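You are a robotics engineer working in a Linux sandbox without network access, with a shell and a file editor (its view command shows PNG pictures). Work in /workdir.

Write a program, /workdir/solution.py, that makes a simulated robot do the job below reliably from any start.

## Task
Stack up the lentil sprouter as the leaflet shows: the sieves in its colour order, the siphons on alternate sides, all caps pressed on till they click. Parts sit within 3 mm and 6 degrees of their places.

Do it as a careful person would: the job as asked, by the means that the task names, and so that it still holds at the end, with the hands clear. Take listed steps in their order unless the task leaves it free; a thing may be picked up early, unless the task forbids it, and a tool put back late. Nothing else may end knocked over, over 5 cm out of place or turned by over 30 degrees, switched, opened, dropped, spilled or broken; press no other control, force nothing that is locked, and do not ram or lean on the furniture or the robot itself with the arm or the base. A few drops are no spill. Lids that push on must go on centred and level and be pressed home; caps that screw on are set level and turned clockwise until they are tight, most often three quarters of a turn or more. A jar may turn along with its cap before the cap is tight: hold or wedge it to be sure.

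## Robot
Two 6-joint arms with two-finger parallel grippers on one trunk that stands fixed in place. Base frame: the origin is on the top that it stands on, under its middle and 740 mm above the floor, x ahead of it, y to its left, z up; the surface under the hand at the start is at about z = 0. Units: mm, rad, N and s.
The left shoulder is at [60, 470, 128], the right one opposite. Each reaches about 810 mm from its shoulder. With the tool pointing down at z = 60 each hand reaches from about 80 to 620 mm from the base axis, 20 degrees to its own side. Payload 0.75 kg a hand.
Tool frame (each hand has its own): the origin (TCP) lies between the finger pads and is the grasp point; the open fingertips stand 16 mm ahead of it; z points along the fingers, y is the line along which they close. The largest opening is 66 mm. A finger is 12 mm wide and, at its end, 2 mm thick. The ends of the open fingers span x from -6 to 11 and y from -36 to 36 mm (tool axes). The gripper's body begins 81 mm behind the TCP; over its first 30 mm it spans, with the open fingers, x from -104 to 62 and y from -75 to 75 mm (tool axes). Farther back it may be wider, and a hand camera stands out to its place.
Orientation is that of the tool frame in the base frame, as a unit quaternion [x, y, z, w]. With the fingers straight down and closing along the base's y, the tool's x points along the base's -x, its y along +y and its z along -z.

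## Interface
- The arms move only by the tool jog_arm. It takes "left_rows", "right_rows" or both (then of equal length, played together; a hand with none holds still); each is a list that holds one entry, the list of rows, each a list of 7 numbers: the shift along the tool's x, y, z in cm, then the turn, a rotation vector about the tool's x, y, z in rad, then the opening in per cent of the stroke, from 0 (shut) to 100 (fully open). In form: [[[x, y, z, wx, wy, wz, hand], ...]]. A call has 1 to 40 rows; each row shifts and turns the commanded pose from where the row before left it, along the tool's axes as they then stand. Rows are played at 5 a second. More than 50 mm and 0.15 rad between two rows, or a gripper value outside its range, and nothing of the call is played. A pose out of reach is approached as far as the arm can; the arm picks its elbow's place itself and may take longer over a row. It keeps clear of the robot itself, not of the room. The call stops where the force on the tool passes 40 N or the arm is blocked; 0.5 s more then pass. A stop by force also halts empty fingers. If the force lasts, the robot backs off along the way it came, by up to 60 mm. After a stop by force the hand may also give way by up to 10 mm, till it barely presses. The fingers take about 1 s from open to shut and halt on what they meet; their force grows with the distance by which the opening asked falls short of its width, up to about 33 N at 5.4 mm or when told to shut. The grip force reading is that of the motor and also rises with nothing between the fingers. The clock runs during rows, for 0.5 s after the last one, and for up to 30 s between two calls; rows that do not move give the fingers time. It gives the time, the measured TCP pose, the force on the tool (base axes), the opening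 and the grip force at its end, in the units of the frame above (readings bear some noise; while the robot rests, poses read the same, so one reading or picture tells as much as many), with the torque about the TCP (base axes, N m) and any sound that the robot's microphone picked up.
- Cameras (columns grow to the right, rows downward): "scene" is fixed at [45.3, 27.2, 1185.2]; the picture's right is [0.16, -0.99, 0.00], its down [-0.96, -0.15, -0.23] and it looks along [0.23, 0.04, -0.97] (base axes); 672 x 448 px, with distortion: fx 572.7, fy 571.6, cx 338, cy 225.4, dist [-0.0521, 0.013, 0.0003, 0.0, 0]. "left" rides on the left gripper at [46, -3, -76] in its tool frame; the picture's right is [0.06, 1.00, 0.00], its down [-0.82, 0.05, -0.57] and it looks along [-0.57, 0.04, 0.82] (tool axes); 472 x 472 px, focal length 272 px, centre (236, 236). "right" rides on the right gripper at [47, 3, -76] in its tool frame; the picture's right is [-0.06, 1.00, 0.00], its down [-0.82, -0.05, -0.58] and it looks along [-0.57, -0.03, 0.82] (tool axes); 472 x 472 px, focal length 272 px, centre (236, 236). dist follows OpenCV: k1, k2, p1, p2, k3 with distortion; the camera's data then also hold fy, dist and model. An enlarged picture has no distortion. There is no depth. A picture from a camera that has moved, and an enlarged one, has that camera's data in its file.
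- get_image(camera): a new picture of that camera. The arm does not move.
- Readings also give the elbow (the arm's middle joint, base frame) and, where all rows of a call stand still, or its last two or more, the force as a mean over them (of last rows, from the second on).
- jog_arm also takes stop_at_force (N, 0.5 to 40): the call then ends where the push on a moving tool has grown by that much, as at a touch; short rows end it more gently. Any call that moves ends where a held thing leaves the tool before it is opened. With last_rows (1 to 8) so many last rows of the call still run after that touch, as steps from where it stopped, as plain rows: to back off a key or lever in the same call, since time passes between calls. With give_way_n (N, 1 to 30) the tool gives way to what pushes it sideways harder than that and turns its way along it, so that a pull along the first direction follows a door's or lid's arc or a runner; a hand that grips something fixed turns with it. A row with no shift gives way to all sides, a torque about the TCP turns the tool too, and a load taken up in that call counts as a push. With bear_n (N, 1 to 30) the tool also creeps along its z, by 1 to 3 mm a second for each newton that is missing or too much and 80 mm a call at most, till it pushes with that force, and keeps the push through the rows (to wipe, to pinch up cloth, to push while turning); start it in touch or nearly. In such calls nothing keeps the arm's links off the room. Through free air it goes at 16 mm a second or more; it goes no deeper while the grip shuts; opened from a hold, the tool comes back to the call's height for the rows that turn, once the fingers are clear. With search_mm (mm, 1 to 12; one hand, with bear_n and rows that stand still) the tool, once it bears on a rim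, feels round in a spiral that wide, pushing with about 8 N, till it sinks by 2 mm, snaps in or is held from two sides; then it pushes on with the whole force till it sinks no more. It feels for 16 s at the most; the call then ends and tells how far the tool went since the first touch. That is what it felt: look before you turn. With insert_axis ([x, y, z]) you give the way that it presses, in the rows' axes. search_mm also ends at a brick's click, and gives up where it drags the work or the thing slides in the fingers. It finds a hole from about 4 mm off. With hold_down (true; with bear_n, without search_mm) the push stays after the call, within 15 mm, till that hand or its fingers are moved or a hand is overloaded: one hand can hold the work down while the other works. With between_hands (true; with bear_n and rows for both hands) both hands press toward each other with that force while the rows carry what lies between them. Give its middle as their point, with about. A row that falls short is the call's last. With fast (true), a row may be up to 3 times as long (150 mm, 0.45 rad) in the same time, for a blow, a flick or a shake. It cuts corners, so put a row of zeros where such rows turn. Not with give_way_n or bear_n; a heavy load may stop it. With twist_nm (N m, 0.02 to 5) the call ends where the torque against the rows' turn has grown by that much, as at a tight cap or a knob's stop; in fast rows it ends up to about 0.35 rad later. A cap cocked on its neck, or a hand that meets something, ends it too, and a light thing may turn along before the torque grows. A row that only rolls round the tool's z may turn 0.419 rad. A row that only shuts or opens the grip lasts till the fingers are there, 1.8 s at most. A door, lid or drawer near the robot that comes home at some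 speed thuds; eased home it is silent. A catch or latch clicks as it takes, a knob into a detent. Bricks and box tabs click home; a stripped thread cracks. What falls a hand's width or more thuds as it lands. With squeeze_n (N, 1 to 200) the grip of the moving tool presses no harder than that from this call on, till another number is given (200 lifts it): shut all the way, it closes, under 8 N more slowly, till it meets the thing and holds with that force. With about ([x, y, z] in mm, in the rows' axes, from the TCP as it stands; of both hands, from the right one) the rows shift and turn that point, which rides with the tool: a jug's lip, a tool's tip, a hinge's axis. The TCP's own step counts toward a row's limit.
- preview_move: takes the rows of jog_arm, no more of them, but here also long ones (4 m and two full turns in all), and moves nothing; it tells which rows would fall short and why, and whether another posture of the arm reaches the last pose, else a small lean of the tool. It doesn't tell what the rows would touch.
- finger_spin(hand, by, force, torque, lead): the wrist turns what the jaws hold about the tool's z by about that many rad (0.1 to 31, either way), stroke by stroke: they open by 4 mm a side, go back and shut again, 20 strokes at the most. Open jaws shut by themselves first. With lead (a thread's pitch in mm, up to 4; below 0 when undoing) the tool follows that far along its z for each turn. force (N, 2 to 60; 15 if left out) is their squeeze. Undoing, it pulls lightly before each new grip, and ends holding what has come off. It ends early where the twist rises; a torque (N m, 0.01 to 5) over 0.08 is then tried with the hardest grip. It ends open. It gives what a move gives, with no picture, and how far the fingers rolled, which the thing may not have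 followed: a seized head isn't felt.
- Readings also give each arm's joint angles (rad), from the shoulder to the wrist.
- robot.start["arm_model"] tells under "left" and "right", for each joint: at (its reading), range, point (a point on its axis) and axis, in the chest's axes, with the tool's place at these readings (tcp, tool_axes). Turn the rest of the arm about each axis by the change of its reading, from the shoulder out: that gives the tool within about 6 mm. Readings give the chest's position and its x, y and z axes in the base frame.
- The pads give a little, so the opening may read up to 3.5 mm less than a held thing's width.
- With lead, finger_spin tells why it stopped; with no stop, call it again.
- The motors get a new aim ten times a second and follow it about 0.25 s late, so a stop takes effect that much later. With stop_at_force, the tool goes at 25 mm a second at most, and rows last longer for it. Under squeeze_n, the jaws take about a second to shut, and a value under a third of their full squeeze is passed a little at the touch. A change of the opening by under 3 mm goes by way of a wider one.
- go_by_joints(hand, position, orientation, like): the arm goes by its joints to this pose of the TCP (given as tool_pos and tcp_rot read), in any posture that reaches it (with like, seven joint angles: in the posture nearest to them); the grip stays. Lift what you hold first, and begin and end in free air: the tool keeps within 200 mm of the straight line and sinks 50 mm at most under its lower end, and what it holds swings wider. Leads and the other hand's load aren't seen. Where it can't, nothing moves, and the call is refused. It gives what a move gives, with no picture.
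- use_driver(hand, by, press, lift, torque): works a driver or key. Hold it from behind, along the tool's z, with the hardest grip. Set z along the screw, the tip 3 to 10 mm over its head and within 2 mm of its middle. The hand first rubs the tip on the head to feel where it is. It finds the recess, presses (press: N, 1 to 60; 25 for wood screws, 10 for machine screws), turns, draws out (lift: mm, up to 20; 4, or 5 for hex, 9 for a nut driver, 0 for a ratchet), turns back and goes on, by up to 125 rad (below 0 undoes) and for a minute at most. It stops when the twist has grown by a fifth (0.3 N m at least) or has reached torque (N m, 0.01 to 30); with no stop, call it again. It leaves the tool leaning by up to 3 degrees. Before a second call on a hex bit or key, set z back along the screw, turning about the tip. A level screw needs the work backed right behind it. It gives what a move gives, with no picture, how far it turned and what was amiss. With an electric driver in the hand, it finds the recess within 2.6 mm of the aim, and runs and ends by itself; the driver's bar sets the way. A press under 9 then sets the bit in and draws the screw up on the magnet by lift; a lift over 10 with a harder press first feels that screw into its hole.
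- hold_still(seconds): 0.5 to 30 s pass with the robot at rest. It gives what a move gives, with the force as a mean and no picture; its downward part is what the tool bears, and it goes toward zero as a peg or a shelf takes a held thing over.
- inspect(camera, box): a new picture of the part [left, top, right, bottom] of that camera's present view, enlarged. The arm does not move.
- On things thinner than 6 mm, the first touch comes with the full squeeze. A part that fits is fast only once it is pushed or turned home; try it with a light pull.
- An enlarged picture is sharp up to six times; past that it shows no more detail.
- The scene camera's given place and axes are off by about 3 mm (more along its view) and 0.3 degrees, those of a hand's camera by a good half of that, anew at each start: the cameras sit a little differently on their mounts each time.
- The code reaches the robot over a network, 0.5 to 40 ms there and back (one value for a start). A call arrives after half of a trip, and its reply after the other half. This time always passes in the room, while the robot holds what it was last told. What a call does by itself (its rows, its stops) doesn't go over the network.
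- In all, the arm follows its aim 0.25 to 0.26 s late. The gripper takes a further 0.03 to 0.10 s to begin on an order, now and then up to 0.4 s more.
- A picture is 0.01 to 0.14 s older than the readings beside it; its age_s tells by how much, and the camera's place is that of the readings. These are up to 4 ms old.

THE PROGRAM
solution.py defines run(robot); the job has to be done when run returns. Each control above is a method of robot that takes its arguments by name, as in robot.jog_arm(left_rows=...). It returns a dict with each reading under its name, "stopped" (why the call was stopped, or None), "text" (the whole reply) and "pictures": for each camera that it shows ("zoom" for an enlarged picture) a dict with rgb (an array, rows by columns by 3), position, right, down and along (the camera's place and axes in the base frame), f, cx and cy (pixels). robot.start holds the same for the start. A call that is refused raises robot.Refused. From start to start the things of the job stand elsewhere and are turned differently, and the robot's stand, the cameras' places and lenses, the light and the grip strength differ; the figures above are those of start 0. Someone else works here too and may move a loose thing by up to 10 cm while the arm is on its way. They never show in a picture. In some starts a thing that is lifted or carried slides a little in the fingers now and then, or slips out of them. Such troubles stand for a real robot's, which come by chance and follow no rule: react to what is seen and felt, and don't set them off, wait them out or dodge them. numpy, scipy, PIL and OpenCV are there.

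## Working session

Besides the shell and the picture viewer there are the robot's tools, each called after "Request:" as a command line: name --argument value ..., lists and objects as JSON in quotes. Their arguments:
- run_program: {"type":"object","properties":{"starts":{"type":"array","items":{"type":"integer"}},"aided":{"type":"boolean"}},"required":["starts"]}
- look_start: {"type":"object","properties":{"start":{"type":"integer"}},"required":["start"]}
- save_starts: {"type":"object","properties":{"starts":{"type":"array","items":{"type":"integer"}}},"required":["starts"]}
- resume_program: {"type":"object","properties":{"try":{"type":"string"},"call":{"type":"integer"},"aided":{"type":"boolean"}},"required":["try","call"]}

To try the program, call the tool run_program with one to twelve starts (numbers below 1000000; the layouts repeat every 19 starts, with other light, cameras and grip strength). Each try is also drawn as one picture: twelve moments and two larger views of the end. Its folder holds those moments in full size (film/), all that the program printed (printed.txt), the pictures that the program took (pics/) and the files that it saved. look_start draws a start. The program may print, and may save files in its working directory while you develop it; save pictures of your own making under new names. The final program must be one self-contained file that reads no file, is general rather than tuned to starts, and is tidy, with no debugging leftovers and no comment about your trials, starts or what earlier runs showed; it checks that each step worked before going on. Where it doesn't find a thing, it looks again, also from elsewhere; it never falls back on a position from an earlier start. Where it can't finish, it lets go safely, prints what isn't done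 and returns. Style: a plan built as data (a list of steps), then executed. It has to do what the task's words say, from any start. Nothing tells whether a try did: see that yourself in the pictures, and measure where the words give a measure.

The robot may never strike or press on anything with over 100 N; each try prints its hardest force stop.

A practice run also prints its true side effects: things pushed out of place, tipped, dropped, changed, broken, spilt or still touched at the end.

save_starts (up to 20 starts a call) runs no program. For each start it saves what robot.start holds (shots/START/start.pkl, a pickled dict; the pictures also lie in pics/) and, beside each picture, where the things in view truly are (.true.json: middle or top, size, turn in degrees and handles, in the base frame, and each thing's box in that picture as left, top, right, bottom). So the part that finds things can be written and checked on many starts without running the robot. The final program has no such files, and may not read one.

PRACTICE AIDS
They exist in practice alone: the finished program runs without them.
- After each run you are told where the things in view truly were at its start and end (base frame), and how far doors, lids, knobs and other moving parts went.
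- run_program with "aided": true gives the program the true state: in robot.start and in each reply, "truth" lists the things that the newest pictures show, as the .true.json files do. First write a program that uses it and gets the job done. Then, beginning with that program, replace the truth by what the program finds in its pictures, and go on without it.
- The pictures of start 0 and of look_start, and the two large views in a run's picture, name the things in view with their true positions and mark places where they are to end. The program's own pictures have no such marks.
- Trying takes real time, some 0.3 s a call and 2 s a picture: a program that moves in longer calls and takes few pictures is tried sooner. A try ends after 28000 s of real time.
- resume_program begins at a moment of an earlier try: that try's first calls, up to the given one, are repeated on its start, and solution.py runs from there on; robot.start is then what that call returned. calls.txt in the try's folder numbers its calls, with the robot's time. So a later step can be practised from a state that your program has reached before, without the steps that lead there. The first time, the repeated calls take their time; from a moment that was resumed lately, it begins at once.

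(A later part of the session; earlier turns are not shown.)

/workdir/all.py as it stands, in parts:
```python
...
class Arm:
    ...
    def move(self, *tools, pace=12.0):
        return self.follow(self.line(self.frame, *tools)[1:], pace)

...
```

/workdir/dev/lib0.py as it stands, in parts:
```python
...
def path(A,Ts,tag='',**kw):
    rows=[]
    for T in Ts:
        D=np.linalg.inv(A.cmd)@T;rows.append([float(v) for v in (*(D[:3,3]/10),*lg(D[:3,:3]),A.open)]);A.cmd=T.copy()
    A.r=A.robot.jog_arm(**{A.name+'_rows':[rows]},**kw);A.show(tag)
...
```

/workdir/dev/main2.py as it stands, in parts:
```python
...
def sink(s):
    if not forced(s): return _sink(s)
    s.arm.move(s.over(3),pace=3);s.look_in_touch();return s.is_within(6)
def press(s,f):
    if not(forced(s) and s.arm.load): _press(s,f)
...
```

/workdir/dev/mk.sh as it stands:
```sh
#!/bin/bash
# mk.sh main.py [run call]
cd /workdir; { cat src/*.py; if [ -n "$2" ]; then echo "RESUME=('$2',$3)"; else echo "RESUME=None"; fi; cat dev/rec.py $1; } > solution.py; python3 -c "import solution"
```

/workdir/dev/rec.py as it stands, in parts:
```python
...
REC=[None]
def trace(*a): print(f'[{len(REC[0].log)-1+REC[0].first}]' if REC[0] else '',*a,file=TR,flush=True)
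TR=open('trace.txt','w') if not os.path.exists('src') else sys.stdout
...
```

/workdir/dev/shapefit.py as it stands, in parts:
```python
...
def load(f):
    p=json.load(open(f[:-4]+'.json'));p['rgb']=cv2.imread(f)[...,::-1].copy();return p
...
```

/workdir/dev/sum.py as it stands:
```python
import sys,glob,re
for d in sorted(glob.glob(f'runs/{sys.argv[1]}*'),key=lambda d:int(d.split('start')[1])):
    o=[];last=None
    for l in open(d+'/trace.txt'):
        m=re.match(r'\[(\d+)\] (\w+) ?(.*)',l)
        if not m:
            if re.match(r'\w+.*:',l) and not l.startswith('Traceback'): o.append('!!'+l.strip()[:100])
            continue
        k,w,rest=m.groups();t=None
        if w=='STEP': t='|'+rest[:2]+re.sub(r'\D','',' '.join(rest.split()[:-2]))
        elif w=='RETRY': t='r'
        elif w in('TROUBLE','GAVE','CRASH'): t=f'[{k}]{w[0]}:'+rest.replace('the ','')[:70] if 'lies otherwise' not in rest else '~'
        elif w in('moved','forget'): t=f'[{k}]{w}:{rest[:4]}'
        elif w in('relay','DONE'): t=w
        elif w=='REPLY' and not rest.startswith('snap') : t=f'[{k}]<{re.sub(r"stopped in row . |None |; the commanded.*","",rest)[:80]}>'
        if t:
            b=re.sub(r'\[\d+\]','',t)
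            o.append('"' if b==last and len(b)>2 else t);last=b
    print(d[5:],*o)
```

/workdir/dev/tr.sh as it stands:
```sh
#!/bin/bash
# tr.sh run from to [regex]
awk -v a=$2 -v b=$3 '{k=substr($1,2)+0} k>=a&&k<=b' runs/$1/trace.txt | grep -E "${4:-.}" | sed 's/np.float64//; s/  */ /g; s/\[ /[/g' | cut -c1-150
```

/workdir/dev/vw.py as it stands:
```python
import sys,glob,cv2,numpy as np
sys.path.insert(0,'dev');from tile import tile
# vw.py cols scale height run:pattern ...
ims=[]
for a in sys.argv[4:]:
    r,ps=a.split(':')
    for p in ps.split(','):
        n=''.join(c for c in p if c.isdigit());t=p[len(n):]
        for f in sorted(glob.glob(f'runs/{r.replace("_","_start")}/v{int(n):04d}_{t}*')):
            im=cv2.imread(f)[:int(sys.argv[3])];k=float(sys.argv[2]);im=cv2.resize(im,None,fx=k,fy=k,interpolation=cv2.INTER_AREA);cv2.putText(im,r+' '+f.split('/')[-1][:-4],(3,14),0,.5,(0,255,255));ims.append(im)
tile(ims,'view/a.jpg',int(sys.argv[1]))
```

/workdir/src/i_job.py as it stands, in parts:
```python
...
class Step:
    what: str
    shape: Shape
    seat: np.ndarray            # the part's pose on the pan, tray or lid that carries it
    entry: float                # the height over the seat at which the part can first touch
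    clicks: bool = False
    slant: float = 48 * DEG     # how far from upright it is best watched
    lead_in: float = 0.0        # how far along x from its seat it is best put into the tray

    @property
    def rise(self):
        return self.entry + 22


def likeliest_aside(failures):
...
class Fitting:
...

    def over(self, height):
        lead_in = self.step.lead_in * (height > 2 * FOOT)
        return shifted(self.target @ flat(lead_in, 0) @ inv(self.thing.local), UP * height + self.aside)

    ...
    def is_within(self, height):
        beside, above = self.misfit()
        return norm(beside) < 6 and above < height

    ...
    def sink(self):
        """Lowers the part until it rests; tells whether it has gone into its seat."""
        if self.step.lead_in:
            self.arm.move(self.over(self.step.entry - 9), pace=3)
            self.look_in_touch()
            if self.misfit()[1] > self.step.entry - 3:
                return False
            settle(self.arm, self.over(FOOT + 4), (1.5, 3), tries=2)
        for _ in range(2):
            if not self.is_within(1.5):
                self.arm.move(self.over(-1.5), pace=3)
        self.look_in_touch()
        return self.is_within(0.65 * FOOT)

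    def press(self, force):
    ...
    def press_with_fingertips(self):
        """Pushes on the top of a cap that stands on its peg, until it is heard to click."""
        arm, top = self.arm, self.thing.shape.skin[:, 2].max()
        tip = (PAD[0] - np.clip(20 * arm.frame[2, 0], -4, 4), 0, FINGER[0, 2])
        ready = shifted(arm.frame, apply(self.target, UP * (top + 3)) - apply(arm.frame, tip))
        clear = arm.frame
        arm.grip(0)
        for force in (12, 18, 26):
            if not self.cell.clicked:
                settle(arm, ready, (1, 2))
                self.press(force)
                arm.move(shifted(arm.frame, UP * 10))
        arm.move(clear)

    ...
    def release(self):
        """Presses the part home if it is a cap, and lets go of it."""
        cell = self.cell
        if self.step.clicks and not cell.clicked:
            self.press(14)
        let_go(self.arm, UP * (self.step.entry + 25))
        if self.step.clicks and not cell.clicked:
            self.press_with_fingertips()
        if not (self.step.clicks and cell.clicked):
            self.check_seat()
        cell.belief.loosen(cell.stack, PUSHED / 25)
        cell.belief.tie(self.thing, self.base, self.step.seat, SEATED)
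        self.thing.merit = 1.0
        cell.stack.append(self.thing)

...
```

```bash
cd /workdir; python3 dev/sum.py 020 | cut -c1-400; dev/tr.sh 020_start69 30 60 | tail -40; grep -A14 CRASH runs/020_start69/trace.txt | tail -5; grep -n "def carry_out" -B3 -A22 src/i_job.py
```

```text
020_start57 |tr1 relay |gr |si1 [117]C:Traceback (most recent call last): !!TypeError: press() missing 1 required positional argument: 'f'
020_start62 |tr1 [43]moved:drip |gr ~ |si1 [107]C:Traceback (most recent call last): !!TypeError: press() missing 1 required positional argument: 'f'
020_start63 |tr1 |gr ~ |si1 [146]C:Traceback (most recent call last): !!TypeError: press() missing 1 required positional argument: 'f'
020_start68 |tr1 |gr ~ |si1 [109]C:Traceback (most recent call last): !!TypeError: press() missing 1 required positional argument: 'f'
020_start69 |tr1 |gr |si1 [101]C:Traceback (most recent call last): !!TypeError: press() missing 1 required positional argument: 'f'
020_start70 |tr1 |gr ~ |si1 [109]C:Traceback (most recent call last): !!TypeError: press() missing 1 required positional argument: 'f'
020_start71 |tr1 r |gr ~ |si1 [109]moved:siph [117]C:Traceback (most recent call last): !!TypeError: press() missing 1 required positional argument: 'f' [121]moved:siph
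020_start72 |tr1 [45]moved:drip |gr ~ |si1 [105]C:Traceback (most recent call last): !!TypeError: press() missing 1 required positional argument: 'f'
020_start73 |tr1 |gr |si1 [102]C:Traceback (most recent call last): !!TypeError: press() missing 1 required positional argument: 'f'
020_start75 |tr1 |gr ~ |si1 [96]moved:siph [107]C:Traceback (most recent call last): !!TypeError: press() missing 1 required positional argument: 'f' [111]moved:siph
[30] STEP tray 1 76.4 49
[30] route tray [513.64 -111.24 0.01] 2.41538531016592 ('right', (3, (0.2792526803190927)))
[32] take H tray 0.93/0.58
[34] take H tray 0.86/0.50
[35] settle [-0.85 0.65 0.79]
[36] gap 2.0
[37] lookouts [(-90, (0.7)), (-15, np.float64(0.3))]
[39] base H drip 0.82/0.87
[41] look H drip 0.76/0.59 tray 0.72/0.96
[41] misfit [0.46 -1.52 26.24 -0.15 0.62 0.29] 26.8 
[41] 26.838085348090388
[44] look H drip 0.80/0.60 tray 0.66/0.96
[44] misfit [0.12 0.22 15.18 -0.49 -0.05 0.06] 15.7 
[44] 15.729918059258246
[45] settle [-0.09 0.8 0.73]
[45] misfit [-0.16 -1. 8.87 -0.4 0.16 0.17] 9.4 
[46] misfit [0.07 -0.02 2.05 0.17 -0.18 -0.05] 2.3 
[48] touch H tray 0.68/0.97
[48] misfit [0.58 0.21 1.28 0.54 -0.88 0.15] 2.4 
[51] end H tray 0.85/1.00
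[51] misfit [0.5 2.29 -0.52 -0.21 -0.28 0.17] -0.1 
[52] STEP green sieve 117.8 56
[52] route green sieve [459.84 309.46 0.01] 0.5536453698771711 ('left', (3, (0.0)))
[55] take H green 1.00/1.00
[57] take H green 1.00/0.80
[58] settle [0.25 -1.2 0.2 ]
[59] gap 10.5
[60] lookouts [(-60, (2.4)), (30, np.float64(2.5))]
    self.press()
    ~~~~~~~~~~^^
TypeError: press() missing 1 required positional argument: 'f'

[105] own H sipho 1.00/0.39
166-        self.thing.merit = 1.0
167-        cell.stack.append(self.thing)
168-
169:    def carry_out(self):
170-        self.bring()
171-        failures, self.cell.clicked = [], False
172-        while len(failures) < self.TRIES:
173-            self.aim()
174-            if self.sink() or self.cell.clicked and self.step.clicks:
175-                if self.step.clicks:
176-                    self.press()
177-                return self.release()
178-            beside, above = self.misfit()
179-            failures.append(beside)
180-            self.aside = likeliest_aside(failures)
181-            trace("RETRY", self.aside)
182-            self.arm.move(shifted(self.arm.frame, UP * max(self.step.entry + 16 - above, 10)))
183-            self.cell.belief.loosen(self.cell.stack, PUSHED / 25)
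184-            self.cell.belief.loosen([self.thing], play_between_pads(self.thing, 0.7, 2 * DEG))
185-        raise Trouble(f"the {self.thing.shape.name} would not go into its place")
186-
187-
188-SEEN = 0.45
189-SEATED = spread((0.7, 0.7, 0.2), (0.15 * DEG, 0.15 * DEG, 0.6 * DEG))
190-
191-
```

```bash
cd /workdir; grep -h -E "REPLY|CRASH" runs/020_start{57,63,73,75}/trace.txt | cut -c1-40; python3 - <<'E'
import sys;sys.path.insert(0,'dev');from ed import *
sub('src/i_job.py','''            if self.sink() or self.cell.clicked and self.step.clicks:
                if self.step.clicks:
                    self.press()
''','''            if self.sink():
''')
sub('src/i_job.py','''            if not self.is_within(1.5):
                self.arm.move(self.over(-1.5), pace=3)
''','''            if not self.is_within(1.5):
                self.arm.move(self.over(-1.5), pace=3)
            if self.clicked:
                return True
''')
sub('src/i_job.py','''    def over(self, height):''','''    @property
    def clicked(self):
        return self.step.clicks and self.cell.clicked

    def over(self, height):''')
sub('src/i_job.py','''        if self.step.clicks and not cell.clicked:
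            self.press(14)''','''        if self.step.clicks and not self.clicked:
            self.press(14)''')
sub('src/i_job.py','''        if self.step.clicks and not cell.clicked:
''','''        if self.step.clicks and not self.clicked:
''')
sub('src/i_job.py','if not (self.step.clicks and cell.clicked):','if not self.clicked:')
sub('src/i_job.py','if not self.cell.clicked:','if not self.clicked:')
sub('dev/rec.py','def trace(*a): print(','def trace(*a): a[0]=="" or print(')
E
dev/mk.sh dev/main2.py; rm -rf runs/020*; df -h /workdir | tail -1
```

```text
[115] REPLY snap None
[117] CRASH Traceback (most recent call 
[143] REPLY snap None
[146] CRASH Traceback (most recent call 
[99] REPLY snap None
[102] CRASH Traceback (most recent call 
[105] REPLY snap None
[107] CRASH Traceback (most recent call 
/dev/vda        252G  5.8G   76G   8% /
```

Request:
run_program --starts '[57,62,63,68,69,70,71,72,73,75]' --aided true

```text
start 57: the program ran to its end; ended at 1147 s after 579 calls; force stops 0; side effects: none; picture: runs/021_start57/film.png
truly, at the start (base frame, mm): 
truly, at the end (base frame, mm): drip pan middle [393.0, 70.0, 20.0], turned -90.0 degrees; sprouting tray middle [391.0, 68.0, 152.0], turned 90.0 degrees; green seed sieve middle [392.0, 86.0, 49.0], turned -90.0 degrees; sprouting tray middle [393.0, 69.0, 53.0], turned -90.0 degrees; orange seed sieve middle [392.0, 50.0, 82.0], turned -90.0 degrees; sprouting tray middle [391.0, 68.0, 185.0], turned -90.0 degrees; blue seed sieve middle [392.0, 86.0, 115.0], turned 90.0 degrees; sprouting tray middle [392.0, 69.0, 86.0], turned 90.0 degrees; yellow seed sieve middle [392.0, 49.0, 148.0], turned -90.0 degrees; sprouting tray middle [392.0, 68.0, 119.0], turned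 -90.0 degrees; purple seed sieve middle [391.0, 86.0, 181.0], turned 90.0 degrees; sprouter lid middle [391.0, 68.0, 213.0], turned -90.0 degrees; watering funnel middle [391.0, 104.0, 229.0], turned 121.0 degrees; vent cap middle [391.0, 28.0, 218.0], turned 97.0 degrees

start 62: the program ran to its end; ended at 1207 s after 596 calls; force stops 0; side effects: none; picture: runs/021_start62/film.png
truly, at the start (base frame, mm): 
truly, at the end (base frame, mm): drip pan middle [393.0, -1.0, 20.0], turned -90.0 degrees; sprouting tray middle [394.0, 1.0, 119.0], turned -90.0 degrees; sprouting tray middle [394.0, 0.0, 86.0], turned 90.0 degrees; orange seed sieve middle [393.0, -17.0, 82.0], turned -91.0 degrees; sprouting tray middle [393.0, 0.0, 53.0], turned -90.0 degrees; blue seed sieve middle [394.0, 18.0, 115.0], turned -90.0 degrees; sprouting tray middle [395.0, 1.0, 152.0], turned 90.0 degrees; yellow seed sieve middle [396.0, -16.0, 148.0], turned -90.0 degrees; sprouting tray middle [395.0, 2.0, 185.0], turned -90.0 degrees; sprouter lid middle [395.0, 2.0, 213.0], turned -90.0 degrees; watering funnel middle [395.0, 38.0, 229.0], turned -92.0 degrees; vent cap middle [395.0, -38.0, 218.0], turned -161.0 degrees

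start 63: the program ran to its end; ended at 1226 s after 602 calls; force stops 0; side effects: none; picture: runs/021_start63/film.png
truly, at the start (base frame, mm): 
truly, at the end (base frame, mm): drip pan middle [393.0, 70.0, 20.0], turned -90.0 degrees; sprouting tray middle [392.0, 69.0, 86.0], turned 90.0 degrees; sprouting tray middle [392.0, 70.0, 185.0], turned -90.0 degrees; sprouting tray middle [392.0, 69.0, 119.0], turned -90.0 degrees; blue seed sieve middle [390.0, 87.0, 115.0], turned 90.0 degrees; sprouting tray middle [391.0, 70.0, 152.0], turned 90.0 degrees; yellow seed sieve middle [391.0, 53.0, 148.0], turned -90.0 degrees; sprouting tray middle [393.0, 69.0, 53.0], turned -90.0 degrees; sprouter lid middle [392.0, 69.0, 213.0], turned -90.0 degrees; watering funnel middle [393.0, 106.0, 229.0], turned 93.0 degrees; vent cap middle [392.0, 29.0, 218.0], turned -87.0 degrees

start 68: the program ran to its end; ended at 1486 s after 764 calls; force stops 0; side effects: none; picture: runs/021_start68/film.png
truly, at the start (base frame, mm): 
truly, at the end (base frame, mm): drip pan middle [393.0, -1.0, 20.0], turned -90.0 degrees; sprouting tray middle [394.0, -3.0, 185.0], turned -90.0 degrees; green seed sieve middle [394.0, 15.0, 49.0], turned -90.0 degrees; sprouting tray middle [394.0, -2.0, 53.0], turned -90.0 degrees; orange seed sieve middle [394.0, -21.0, 82.0], turned -90.0 degrees; sprouting tray middle [394.0, -2.0, 86.0], turned 90.0 degrees; blue seed sieve middle [396.0, 16.0, 115.0], turned -90.0 degrees; sprouting tray middle [395.0, -3.0, 152.0], turned 90.0 degrees; yellow seed sieve middle [396.0, -21.0, 148.0], turned -90.0 degrees; sprouting tray middle [395.0, -3.0, 119.0], turned -90.0 degrees;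 purple seed sieve middle [394.0, 16.0, 181.0], turned 90.0 degrees; sprouter lid middle [395.0, -2.0, 213.0], turned -90.0 degrees; watering funnel middle [395.0, 33.0, 229.0], turned -3.0 degrees; vent cap middle [395.0, -42.0, 218.0], turned -98.0 degrees

start 69: the program ran to its end; ended at 1088 s after 530 calls; force stops 0; side effects: none; picture: runs/021_start69/film.png
truly, at the start (base frame, mm): 
truly, at the end (base frame, mm): drip pan middle [393.0, 70.0, 20.0], turned -90.0 degrees; sprouting tray middle [392.0, 68.0, 185.0], turned -90.0 degrees; green seed sieve middle [392.0, 86.0, 49.0], turned -90.0 degrees; sprouting tray middle [392.0, 68.0, 152.0], turned 90.0 degrees; orange seed sieve middle [393.0, 51.0, 82.0], turned 90.0 degrees; sprouting tray middle [392.0, 69.0, 119.0], turned -90.0 degrees; blue seed sieve middle [391.0, 87.0, 115.0], turned 180.0 degrees; sprouting tray middle [393.0, 69.0, 86.0], turned 90.0 degrees; yellow seed sieve middle [391.0, 50.0, 148.0], turned -90.0 degrees; sprouting tray middle [393.0, 69.0, 53.0], turned -90.0 degrees; purple seed sieve middle [393.0, 86.0, 181.0], turned 90.0 degrees; sprouter lid middle [393.0, 68.0, 213.0], turned -90.0 degrees; watering funnel middle [393.0, 103.0, 229.0], turned 59.0 degrees; siphon cap middle [393.0, 27.0, 50.0], turned -101.0 degrees; vent cap middle [392.0, 28.0, 218.0], turned -125.0 degrees

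start 70: the program ran to its end; ended at 1134 s after 570 calls; force stops 0; side effects: none; picture: runs/021_start70/film.png
truly, at the start (base frame, mm): 
truly, at the end (base frame, mm): drip pan middle [393.0, 0.0, 20.0], turned -90.0 degrees; sprouting tray middle [395.0, 1.0, 119.0], turned -90.0 degrees; green seed sieve middle [394.0, 16.0, 49.0], turned -90.0 degrees; sprouting tray middle [395.0, 1.0, 86.0], turned 90.0 degrees; orange seed sieve middle [395.0, -17.0, 82.0], turned -90.0 degrees; sprouting tray middle [394.0, 0.0, 53.0], turned -90.0 degrees; blue seed sieve middle [395.0, 19.0, 115.0], turned 90.0 degrees; sprouting tray middle [396.0, 2.0, 152.0], turned 90.0 degrees; yellow seed sieve middle [395.0, -16.0, 148.0], turned -90.0 degrees; sprouting tray middle [396.0, 2.0, 185.0], turned -90.0 degrees; purple seed sieve middle [394.0, 20.0, 181.0], turned -90.0 degrees; sprouter lid middle [396.0, 3.0, 213.0], turned -90.0 degrees; watering funnel middle [396.0, 38.0, 229.0], turned -162.0 degrees; siphon cap middle [395.0, -41.0, 116.0], turned -88.0 degrees; siphon cap middle [395.0, 43.0, 83.0], turned -3.0 degrees; siphon cap middle [394.0, -42.0, 50.0], turned 151.0 degrees

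start 71: the program ran to its end; ended at 1308 s after 690 calls; force stops 0; side effects: none; picture: runs/021_start71/film.png
truly, at the start (base frame, mm): 
truly, at the end (base frame, mm): drip pan middle [393.0, -1.0, 20.0], turned -90.0 degrees; sprouting tray middle [393.0, -1.0, 86.0], turned 89.0 degrees; green seed sieve middle [392.0, 16.0, 49.0], turned -91.0 degrees; sprouting tray middle [392.0, -1.0, 185.0], turned -91.0 degrees; sprouting tray middle [393.0, -1.0, 53.0], turned -91.0 degrees; blue seed sieve middle [394.0, 16.0, 115.0], turned -91.0 degrees; sprouting tray middle [393.0, -1.0, 152.0], turned 89.0 degrees; sprouting tray middle [393.0, -2.0, 119.0], turned -91.0 degrees; purple seed sieve middle [393.0, 18.0, 181.0], turned 89.0 degrees; sprouter lid middle [392.0, -1.0, 213.0], turned -91.0 degrees; watering funnel middle [392.0, 34.0, 229.0], turned -135.0 degrees; siphon cap middle [393.0, -43.0, 50.0], turned -32.0 degrees; vent cap middle [391.0, -41.0, 218.0], turned -160.0 degrees

start 72: the program ran to its end; ended at 2426 s after 1382 calls; force stops 0; side effects: none; picture: runs/021_start72/film.png
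truly, at the start (base frame, mm): 
truly, at the end (base frame, mm): drip pan middle [393.0, 70.0, 20.0], turned -90.0 degrees; sprouting tray middle [395.0, 70.0, 185.0], turned -90.0 degrees; sprouting tray middle [394.0, 70.0, 152.0], turned 90.0 degrees; sprouting tray middle [394.0, 70.0, 53.0], turned -90.0 degrees; blue seed sieve middle [395.0, 86.0, 115.0], turned 90.0 degrees; sprouting tray middle [394.0, 70.0, 86.0], turned 90.0 degrees; yellow seed sieve middle [395.0, 51.0, 148.0], turned -90.0 degrees; sprouting tray middle [394.0, 69.0, 119.0], turned -90.0 degrees; sprouter lid middle [395.0, 71.0, 213.0], turned -90.0 degrees; watering funnel middle [396.0, 107.0, 229.0], turned 94.0 degrees; vent cap middle [133.0, -9.0, 8.0], turned 102.0 degrees; sprouter leaflet middle [633.0, 290.0, 133.0], turned -90.0 degrees

start 73: the program ran to its end; ended at 1096 s after 539 calls; force stops 0; side effects: none; picture: runs/021_start73/film.png
truly, at the start (base frame, mm): 
truly, at the end (base frame, mm): drip pan middle [393.0, -1.0, 20.0], turned -90.0 degrees; sprouting tray middle [394.0, 0.0, 86.0], turned 89.0 degrees; green seed sieve middle [395.0, 16.0, 49.0], turned -91.0 degrees; sprouting tray middle [393.0, 1.0, 185.0], turned -91.0 degrees; orange seed sieve middle [393.0, -18.0, 82.0], turned -91.0 degrees; sprouting tray middle [393.0, -1.0, 53.0], turned -90.0 degrees; blue seed sieve middle [395.0, 18.0, 115.0], turned 89.0 degrees; sprouting tray middle [394.0, 1.0, 152.0], turned 89.0 degrees; yellow seed sieve middle [394.0, -18.0, 148.0], turned -91.0 degrees; sprouting tray middle [394.0, 0.0, 119.0], turned -91.0 degrees; purple seed sieve middle [392.0, 19.0, 181.0], turned 89.0 degrees; sprouter lid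 middle [393.0, 0.0, 213.0], turned -91.0 degrees; watering funnel middle [394.0, 36.0, 229.0], turned -171.0 degrees; vent cap middle [393.0, -40.0, 218.0], turned 141.0 degrees

start 75: the program ran to its end; ended at 1101 s after 540 calls; force stops 0; side effects: none; picture: runs/021_start75/film.png
truly, at the start (base frame, mm): drip pan middle [393.0, -1.0, 20.0], turned -90.0 degrees; sprouting tray middle [133.0, -72.0, 20.0], turned 145.0 degrees; green seed sieve middle [243.0, 392.0, 9.0], turned -4.0 degrees; sprouting tray middle [255.0, -294.0, 20.0], turned 155.0 degrees; orange seed sieve middle [279.0, 98.0, 9.0], turned -140.0 degrees; sprouting tray middle [398.0, -203.0, 20.0], turned -91.0 degrees; blue seed sieve middle [442.0, 484.0, 9.0], turned -92.0 degrees; sprouting tray middle [348.0, -458.0, 20.0], turned -159.0 degrees; yellow seed sieve middle [475.0, 138.0, 9.0], turned -86.0 degrees; sprouting tray middle [512.0, -231.0, 20.0], turned -100.0 degrees; purple seed sieve middle [335.0, 263.0, 9.0], turned -83.0 degrees; sprouter lid middle [631.0, -380.0, 15.0], turned 116.0 degrees; watering funnel middle [281.0, -72.0, 21.0], turned -96.0 degrees; siphon cap middle [109.0, 284.0, 9.0], turned -83.0 degrees; siphon cap middle [143.0, 49.0, 9.0], turned -3.0 degrees; siphon cap middle [179.0, 200.0, 9.0], turned -66.0 degrees
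truly, at the end (base frame, mm): drip pan middle [393.0, -1.0, 20.0], turned -90.0 degrees; sprouting tray middle [393.0, -1.0, 53.0], turned -90.0 degrees; green seed sieve middle [393.0, 15.0, 49.0], turned 90.0 degrees; sprouting tray middle [392.0, -3.0, 152.0], turned 90.0 degrees; orange seed sieve middle [392.0, -21.0, 82.0], turned -90.0 degrees; sprouting tray middle [392.0, -2.0, 119.0], turned -90.0 degrees; blue seed sieve middle [393.0, 15.0, 115.0], turned 90.0 degrees; sprouting tray middle [393.0, -2.0, 86.0], turned 90.0 degrees; yellow seed sieve middle [391.0, -21.0, 148.0], turned -90.0 degrees; sprouting tray middle [391.0, -3.0, 185.0], turned -90.0 degrees; purple seed sieve middle [392.0, 15.0, 181.0], turned 0.0 degrees; sprouter lid middle [391.0, -2.0, 213.0], turned -90.0 degrees; watering funnel middle [391.0, 33.0, 229.0], turned -55.0 degrees; vent cap middle [391.0, -42.0, 218.0], turned -117.0 degrees
```

```bash
cd /workdir; python3 dev/sum.py 021 | cut -c1-900; for s in 57 62 63 68 69 70 71 72 73 75; do echo $s $(grep -E "press|STEP (siphon|vent)|REPLY" runs/021_start$s/trace.txt | awk '{ if($2=="STEP") printf " |"; else if($2=="press") printf " p%s",$3; else printf " %s",$3}'); done
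```

```text
021_start57 |tr1 relay |gr |si1 |tr2 |or ~ |si2 |tr3 |bl ~ |si3 |tr4 |ye ~ [332]moved:yell r [341]moved:yell [351]T:yellow sieve does not sit level in its place |si4 |tr5 |pu ~ |si5 |li [500]moved:lid  " |fu |ve DONE
021_start62 |tr1 |gr ~ |si1 |tr2 [111]moved:tray |or ~ |si2 |tr3 |bl ~ |si3 |tr4 |ye [310]moved:yell " [318]T:yellow sieve does not sit level in its place ~ [337]moved:yell " r [350]T:right arm stopped short [373]moved:yell " |si4 |tr5 |pu |si5 |li |fu |ve DONE
021_start63 |tr1 [85]moved:tray |gr ~ |si1 |tr2 |or ~ [194]moved:oran " r [201]moved:oran " |si2 |tr3 [246]forget:tray [246]T:tray is not where it was seen |bl ~ |si3 |tr4 |ye [364]moved:tray [371]moved:yell " |si4 |tr5 |pu |si5 |li relay [526]moved:lid  |fu [555]moved:funn |ve DONE
021_start68 |tr1 |gr ~ |si1 |tr2 |or [145]moved:oran |si2 |tr3 |bl [226]moved:tray |si3 |tr4 |ye ~ [313]moved:yell |si4 relay |tr5 |pu ~ |si5 r r r r r r r r [506]T:siphon cap would not go into its place r r r r r r r r [610]T:siphon cap would not go into its place |li [654]forget:lid  [654]T:lid is not where it was seen [669]moved:tray |fu |ve relay DONE
021_start69 |tr1 |gr |si1 |tr2 |or [147]moved:oran |si2 |tr3 |bl |si3 |tr4 |ye ~ [301]moved:tray [312]moved:yell |si4 |tr5 |pu ~ |si5 |li [433]forget:lid  [433]T:lid is not where it was seen |fu |ve DONE
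021_start70 |tr1 |gr ~ |si1 |tr2 [118]moved:tray |or |si2 [170]moved:siph |tr3 |bl ~ |si3 |tr4 |ye ~ |si4 relay |tr5 |pu |si5 |li [461]moved:lid  |fu |ve r r DONE
021_start71 |tr1 |gr ~ |si1 |tr2 |or [143]moved:tray |si2 r |tr3 |bl |si3 |tr4 [297]moved:tray |ye ~ [335]moved:yell |si4 relay |tr5 |pu |si5 |li |fu |ve r r r r r r r r [626]T:vent cap would not go into its place r r DONE
021_start72 |tr1 [45]moved:drip |gr ~ [63]forget:gree [63]T:green sieve is not where it was seen ~ |si1 |tr2 |or |si2 [179]moved:tray |tr3 |bl ~ |si3 |tr4 |ye ~ |si4 |tr5 |pu [391]moved:purp |si5 |li |fu [485]moved:funn " |ve [511]moved:vent " r r [537]moved:vent r r r r r r [614]T:vent cap would not go into its place r r r r r r r r [740]T:vent cap would not go into its place r r r r r r r r [867]T:vent cap would not go into its place r r r r r r r r [994]T:vent cap would not go into its place r r r r r r r r [1120]T:vent cap would not go into its place r r r r r r r r [1247]T:vent cap would not go into its place r r r r r r r r [1373]T:vent cap would not go into its place [1373]G:UP vent cap would not go into its place
021_start73 |tr1 |gr |si1 |tr2 |or ~ [150]moved:oran " |si2 |tr3 |bl |si3 |tr4 [270]moved:tray |ye [298]moved:yell " r [314]moved:yell " |si4 relay |tr5 |pu ~ |si5 |li |fu |ve DONE
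021_start75 |tr1 |gr ~ |si1 [97]moved:siph |tr2 |or [140]moved:tray |si2 [167]moved:siph |tr3 |bl ~ |si3 |tr4 |ye ~ |si4 relay |tr5 |pu |si5 |li [457]moved:lid  |fu |ve r DONE
57 | snap | snap p12 | snap | snap | snap p12 | snap p12
62 | snap | snap p12 | snap | snap p14 | snap p12 | snap p12
63 | snap | snap p12 | snap | snap | snap p12 | snap p12
68 | snap | snap p12 | snap p14 | snap | snap p12 | snap p12
69 | snap | snap p12 | snap | snap | snap p12 | snap p12
70 | snap | snap p12 | snap | snap p14 | snap p12 | snap p12
71 | snap | snap p12 | snap p14 | snap p14 | snap p12 | snap p12
72 | snap | snap p12 | snap | snap | snap p12 |
73 | snap | snap | snap | snap p14 | snap | snap p12
75 | snap | snap p12 | snap | snap | snap p12 | snap p12
```

```bash
cd /workdir; dev/tr.sh 021_start72 541 565 "misfit|RETRY"; python3 - <<'E'
import pickle
log=pickle.load(open('runs/021_start70/log.pkl','rb'))
for n,k,r in log[::-1]:
    if r.get('truth') and len(r['truth'])>5: print(*r['truth'][:3],sep='\n');break
E
cat start0/pics/*scene*.json | head -c 600; ls start0 start0/pics
```

```text
[541] misfit [-1.03 -6.92 21.02 -0.4 0.49 -1.01] 21.1 
[548] misfit [-1.75 -7.19 9.76 -0.9 1.24 -0.84] 10.0 
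[548] misfit [-1.75 -7.19 9.76 -0.9 1.24 -0.84] 10.0 
[548] RETRY [0. 0. 0.]
[551] misfit [-3.92 -12.55 29.24 -1.4 2.45 -1.94] 29.8 
[554] misfit [-1.92 -6.21 20.62 -0.62 0.52 -0.88] 20.8 
[561] misfit [-2.35 -7.43 8.76 -0.63 0.95 -1.29] 9.0 
[561] misfit [-2.35 -7.43 8.76 -0.63 0.95 -1.29] 9.0 
[561] RETRY [0. 0. 0.]
[564] misfit [-4.77 -12.88 31.5 -1.73 2.06 -2.01] 32.0 
{'name': 'drip pan', 'centre': [393.0, 0.0, 20.0], 'size': [140.0, 105.0, 40.0], 'yaw': -90.0, 'tilt': 0, 'foot_top_z': [0.0, 40.0]}
{'name': 'sprouting tray', 'centre': [395.0, 1.0, 119.0], 'size': [120.0, 85.0, 40.0], 'yaw': -90.0, 'tilt': 0, 'foot_top_z': [99.0, 139.0]}
{'name': 'green seed sieve', 'centre': [394.0, 16.0, 49.0], 'size': [76.0, 76.0, 18.0], 'yaw': -90.0, 'tilt': 0, 'foot_top_z': [40.0, 59.0]}
{"position": [45.3, 27.2, 1185.2], "right": [0.1552, -0.9879, 0.0], "down": [-0.9604, -0.1509, -0.2344], "along": [0.2315, 0.0364, -0.9721], "f": 572.7, "cx": 338.0, "cy": 225.4, "fy": 571.6, "dist": [-0.0521, 0.013, 0.0003, 0.0, 0], "model": "radial", "age_s": 0.014}start0:
pics

start0/pics:
000_left.json
000_left.png
000_right.json
000_right.png
000_scene.json
000_scene.png
```

View /workdir/runs/021_start70/film.png

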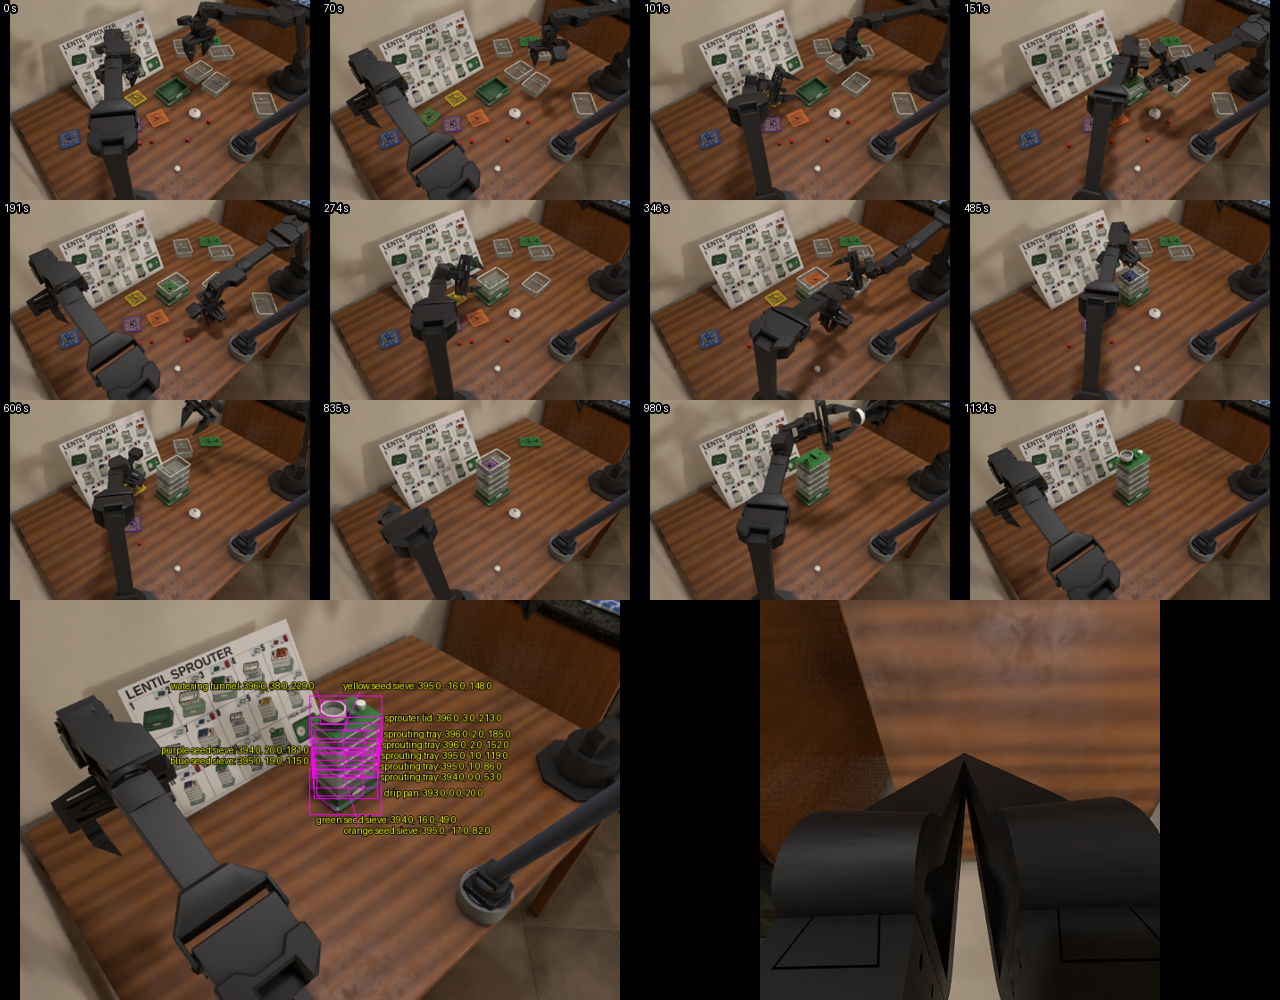

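```bash
cd /workdir; dev/tr.sh 021_start72 495 520 "route|settle|misfit|gap" | head -30; python3 - <<'E'
import pickle,numpy as np
log=pickle.load(open('runs/021_start72/log.pkl','rb'))
for k in range(537,550):
    n,kw,r=log[k]
    if 'left_joint angles' in r: print(k,n,r['left_joint angles'],r['left_tool_pos'],r['left_force'],{x:y for x,y in r.items() if not x.startswith(('left_','right_','chest','text','pictures','truth','time')) and y})
E
```

```text
[495] misfit [0.48 -0.29 -0.87 -1.05 -1.44 0.05] -0.1 err [0.19 -0.77 -0.63] tilt 0
[496] route vent cap [93.62 362.12 -0. ] 4.9333711553443065 ('left', (0, (-0.5585053606381855)))
[502] settle [-1.41 5.47 -1.86]
[503] settle [-1.08 4.59 -0.55]
[504] settle [-1.45 4.24 -0.56]
[505] settle [-1.26 3.92 -0.47]
[506] gap 20.1
[512] misfit [-2.49 -7.33 31.87 -0.12 1.98 -0.6 ] 32.2 
[515] misfit [-1.67 -5.07 21.46 -0.83 0.07 -0.71] 21.6 
[516] settle [0.64 5.44 -3.43]
[517] settle [0.38 4.05 -5.03]
[518] settle [0.09 4.56 -7.09]
[519] settle [0.82 5.82 -5.92]
539 jog_arm [1.047, 0.461, 0.0, 0.911, -0.312, 1.442, -2.307] [384.3, 29.7, 249.4] [-4.8, 9.6, -3.8] {"left joints allow a turn about the tool's z of": [0.698, -5.236]}
540 jog_arm [1.047, 0.463, 0.0, 0.909, -0.312, 1.442, -2.307] [384.8, 29.6, 249.1] [-3.0, 6.2, -1.8] {"right joints allow a turn about the tool's z of": [5.061, -0.873]}
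542 jog_arm [1.045, 0.452, 0.0, 0.956, -0.314, 1.405, -2.292] [385.3, 30.4, 240.7] [5.0, -10.1, 1.6] {"left joints allow a turn about the tool's z of": [0.698, -5.236]}
543 jog_arm [1.045, 0.45, 0.0, 0.951, -0.316, 1.405, -2.286] [386.0, 30.1, 243.3] [8.9, -15.3, 5.4] {"left joints allow a turn about the tool's z of": [0.698, -5.236]}
544 jog_arm [1.045, 0.45, 0.0, 0.958, -0.314, 1.398, -2.286] [385.7, 30.0, 241.6] [9.6, -16.4, 6.8] {"left joints allow a turn about the tool's z of": [0.698, -5.236]}
545 jog_arm [1.045, 0.447, 0.0, 0.965, -0.312, 1.4, -2.286] [384.9, 31.4, 241.0] [9.5, -15.2, 6.8] {"left joints allow a turn about the tool's z of": [0.698, -5.236]}
546 jog_arm [1.047, 0.44, 0.0, 0.988, -0.316, 1.375, -2.276] [384.3, 29.8, 238.1] [8.1, -12.9, 5.4] {"left joints allow a turn about the tool's z of": [0.698, -5.236]}
549 jog_arm [1.047, 0.457, 0.0, 0.894, -0.293, 1.433, -2.311] [382.7, 24.7, 258.1] [-6.2, 10.3, -4.8] {"left joints allow a turn about the tool's z of": [0.698, -5.236]}
```

```bash
cd /workdir; grep settle runs/021_start72/trace.txt | sed 's/  */ /g; s/settle//' | head -62 | tail -32 | tr '\n' ' '; echo; python3 - <<'E'
import pickle,numpy as np
log=pickle.load(open('runs/021_start72/log.pkl','rb'))
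for k in range(492,508):
    n,kw,r=log[k]
    if 'left_joint angles' in r: print(k,n,list(kw)[0],r['left_joint angles'],r['left_tool_pos'],r['left_force'],{x:y for x,y in r.items() if 'allow' not in x and not x.startswith(('left_','right_','chest','text','pictures','truth','time')) and y})
E
for s in 57 62 63 68 69 70 71 73 75; do echo $s $(grep settle runs/021_start$s/trace.txt | tr -d '[]' | awk '{ if($1==p+1) n++; else n=1; p=$1; if(n==4) printf "%d:(%s %s %s) ",$1,$3,$4,$5}'); done | cut -c1-400
```

```text
[329]  [-0.7 -0.54 -0.43] [340]  [-0.79 0.17 2.4 ] [349]  [0.9 0.13 2.11] [350]  [ 0.4 -0.78 2.86] [351]  [ 0.05 -1.11 2.37] [352]  [-1.38 0.75 -1.03] [363]  [ 0.16 0.08 -1. ] [376]  [-1.52 -0.01 0.31] [377]  [-0.2 -0.19 -0.01] [388]  [-0.52 -0.26 1.01] [392]  [-0.02 0.24 0.94] [406]  [-1.3 0.49 -0.75] [417]  [-0.86 0.83 1.5 ] [418]  [-0.86 0.22 0.62] [425]  [-0.39 0.49 2.25] [426]  [-0.12 0.08 2.02] [427]  [ 0.34 -0.21 0.32] [439]  [0.32 0.07 1.64] [450]  [-0.22 -0.47 0.83] [464]  [-0.46 0.04 0.05] [473]  [-0.18 -1.53 1.01] [474]  [1.56 0.04 0.26] [475]  [ 0.44 -0.01 -0.68] [489]  [ 0.37 -0.43 0.85] [502]  [-1.41 5.47 -1.86] [503]  [-1.08 4.59 -0.55] [504]  [-1.45 4.24 -0.56] [505]  [-1.26 3.92 -0.47] [516]  [ 0.64 5.44 -3.43] [517]  [ 0.38 4.05 -5.03] [518]  [ 0.09 4.56 -7.09] [519]  [ 0.82 5.82 -5.92] 
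493 jog_arm left_rows [0.883, 0.312, 0.0, 1.087, -0.131, 1.522, -2.442] [389.6, 109.5, 253.0] [9.3, -12.0, 6.7] {}
494 jog_arm left_rows [0.885, 0.347, 0.0, 0.913, -0.133, 1.662, -2.464] [388.9, 110.3, 288.2] [-9.6, 13.0, -9.2] {}
496 hold_still seconds [0.885, 0.347, 0.0, 0.913, -0.134, 1.662, -2.464] [388.9, 110.1, 288.3] [-9.2, 11.4, -7.9] {}
497 jog_arm right_rows [0.885, 0.351, 0.0, 0.908, -0.134, 1.663, -2.464] [389.2, 109.6, 288.7] [-7.1, 7.0, -5.4] {}
498 jog_arm left_rows [1.319, -0.234, 0.0, 2.44, 0.03, 1.499, -0.093] [84.7, 349.1, 86.7] [3.1, -7.4, -0.5] {}
500 jog_arm left_rows [1.319, -0.122, 0.0, 2.494, 0.035, 1.328, -0.086] [84.5, 346.8, 48.3] [0.8, -0.6, 5.5] {}
502 jog_arm left_rows [1.325, -0.03, 0.0, 2.52, 0.03, 1.213, -0.079] [85.6, 346.5, 22.2] [0.8, -1.7, 5.0] {}
503 jog_arm left_rows [1.325, -0.03, 0.0, 2.525, 0.03, 1.206, -0.08] [85.3, 347.4, 20.9] [0.6, -6.3, -1.5] {}
504 jog_arm left_rows [1.319, -0.03, 0.0, 2.525, 0.03, 1.206, -0.08] [85.7, 347.7, 20.9] [1.5, -6.9, -2.5] {}
505 jog_arm left_rows [1.321, -0.03, 0.0, 2.527, 0.03, 1.208, -0.082] [85.5, 348.0, 20.8] [1.4, -3.9, -5.0] {}
506 jog_arm left_rows [1.321, -0.031, 0.0, 2.527, 0.031, 1.208, -0.08] [85.1, 348.1, 20.9] [1.8, -4.8, 0.5] {}
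507 jog_arm left_rows [1.318, -0.22, 0.0, 2.429, 0.033, 1.496, -0.115] [85.2, 345.7, 86.1] [0.0, -1.5, -7.8] {}
57 191:(0.27 -0.39 0.26) 224:(0.03 -0.17 -0.52)
62 75:(0.38 -1.16 4.96) 180:(1.15 0.45 -0.28) 190:(-0.12 -0.08 1.52) 395:(1.21 0.36 2.62)
63 152:(-0.44 0.05 0.09) 345:(0.38 -0.92 -2.38) 474:(0.26 0.3 -0.37) 593:(-0.11 0.62 0.39)
68 606:(0.72 -0.49 -2.35)
69 48:(-0.63 0.65 -2.03) 382:(0.15 0.59 0.52)
70 185:(-0.08 0.5 0.59) 516:(0.39 0.12 -0.26) 561:(0.15 0.75 -1.01)
71 168:(0.68 0.04 -1.62) 412:(-0.5 -0.87 -0.34) 463:(-0.21 -0.42 1.)
73 347:(-0.74 -0.98 0.72) 443:(0.8 -0.13 4.31)
75 430:(0.59 0.29 -1.39)
```

```bash
cd /workdir; python3 - <<'E'
import pickle,numpy as np
log=pickle.load(open('runs/021_start72/log.pkl','rb'))
print([l for l in log[498][2]['text'].splitlines() if not l.startswith(('left_','right_','chest'))])
E
dev/tr.sh 021_start68 420 445 "misfit|RETRY" | head -12;dev/tr.sh 021_start71 540 565 "misfit|RETRY" | head -8; echo; dev/tr.sh 021_start57 322 352 "misfit|RETRY|touch|own|look|end|moved"
```

```text
['time: 1019.6', "left joints allow a turn about the tool's z of: [0.0, 0.0]"]
[426] misfit [-0.31 0.2 32.94 0.23 0.52 0.2 ] 33.0 
[429] misfit [-0.32 -0.64 24.35 -0.1 0.21 -0.06] 24.4 
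[433] misfit [-0.07 -0.28 6.01 0.24 -0.17 -0.08] 6.0 
[433] misfit [-0.07 -0.28 6.01 0.24 -0.17 -0.08] 6.0 
[433] RETRY [0. 1. 0.]
[436] misfit [-1.03 -0.79 26.55 0.08 0.5 -0.2 ] 26.6 
[439] misfit [0.76 1.83 24.3 0.1 -0.12 0.26] 24.3 
[443] misfit [-0.36 0.98 11.31 -1.25 -0.33 0.14] 11.5 
[443] misfit [-0.36 0.98 11.31 -1.25 -0.33 0.14] 11.5 
[443] RETRY [1.5 0. 0. ]
[543] misfit [0.53 0.23 27.96 -0.28 0.13 0.07] 28.0 
[546] misfit [-0.46 -0.37 20.81 0.08 -0.4 -0.38] 20.9 
[550] misfit [0.49 0.04 6.81 -1.2 -0.26 -0.01] 7.0 
[550] misfit [0.49 0.04 6.81 -1.2 -0.26 -0.01] 7.0 
[550] RETRY [-1. -0.5 0. ]
[553] misfit [0.78 0.68 23.04 -1.33 -0.21 0. ] 23.3 
[556] misfit [-1.39 -0.82 18.62 -0.33 -0.26 -0.15] 18.7 
[560] misfit [-1.16 0.5 7.14 -0.77 -0.76 0.13] 7.3 

[324] look H tray 0.77/0.72 yello 0.55/0.78
[324] misfit [-1.39 3.13 44.59 0.13 -0.09 -0.18] 44.7 
[327] own H yello 0.52/0.52
[328] touch H yello 0.64/0.56
[328] misfit [0.77 3.31 22.85 -0.07 -0.22 -0.05] 23.0 
[329] misfit [-0.28 0.27 10.68 0.14 -0.1 -0.14] 10.8 
[330] misfit [0.05 -0.3 0.24 -0.13 -0.05 -0.16] 0.4 
[331] own H yello 0.66/0.52
[332] moved yellow sieve 0.46229404421963055
[332] touch H yello 0.61/0.75
[332] misfit [0.92 -2.78 4.09 -3.75 -1.28 -1.19] 7.3 
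[332] misfit [0.92 -2.78 4.09 -3.75 -1.28 -1.19] 7.3 
[332] RETRY [0. 0. 0.]
[334] own H yello 0.58/0.51
[335] look H tray 0.77/0.72 yello 0.49/0.84
[335] misfit [1.14 -0.39 42.36 -0.19 1.04 1.22] 43.1 
[338] look H tray 0.77/0.60 yello 0.66/0.86
[338] misfit [-0.68 2.25 43.87 -0.01 -0.18 -0.06] 44.0 
[341] moved yellow sieve 0.4935255667344751
[341] own H yello 0.80/0.35
[342] touch H yello 0.23/0.43
[342] misfit [-0.87 7.11 25.7 0.35 -1.29 0.33] 26.8 
[344] misfit [1.37 0.7 11.19 -0.1 0.05 0.21] 11.3 
[345] misfit [1.53 0.38 3.22 -0.06 -0.28 0.03] 3.4 
[347] own H yello 0.56/0.34
[348] touch H yello 0.57/0.81
[348] misfit [2.3 0.01 2.49 -0.05 -0.2 -0.4 ] 2.6 
[351] end H yello 0.73/0.86
[351] misfit [1.75 -0.67 2.5 -2.3 1.84 1.26] 5.1 
```

```bash
cd /workdir; python3 dev/vw.py 4 0.5 800 021_57:324,327,332,341,342,351 021_62:310,311,318,337,338,373
```

```text
(no output)
```

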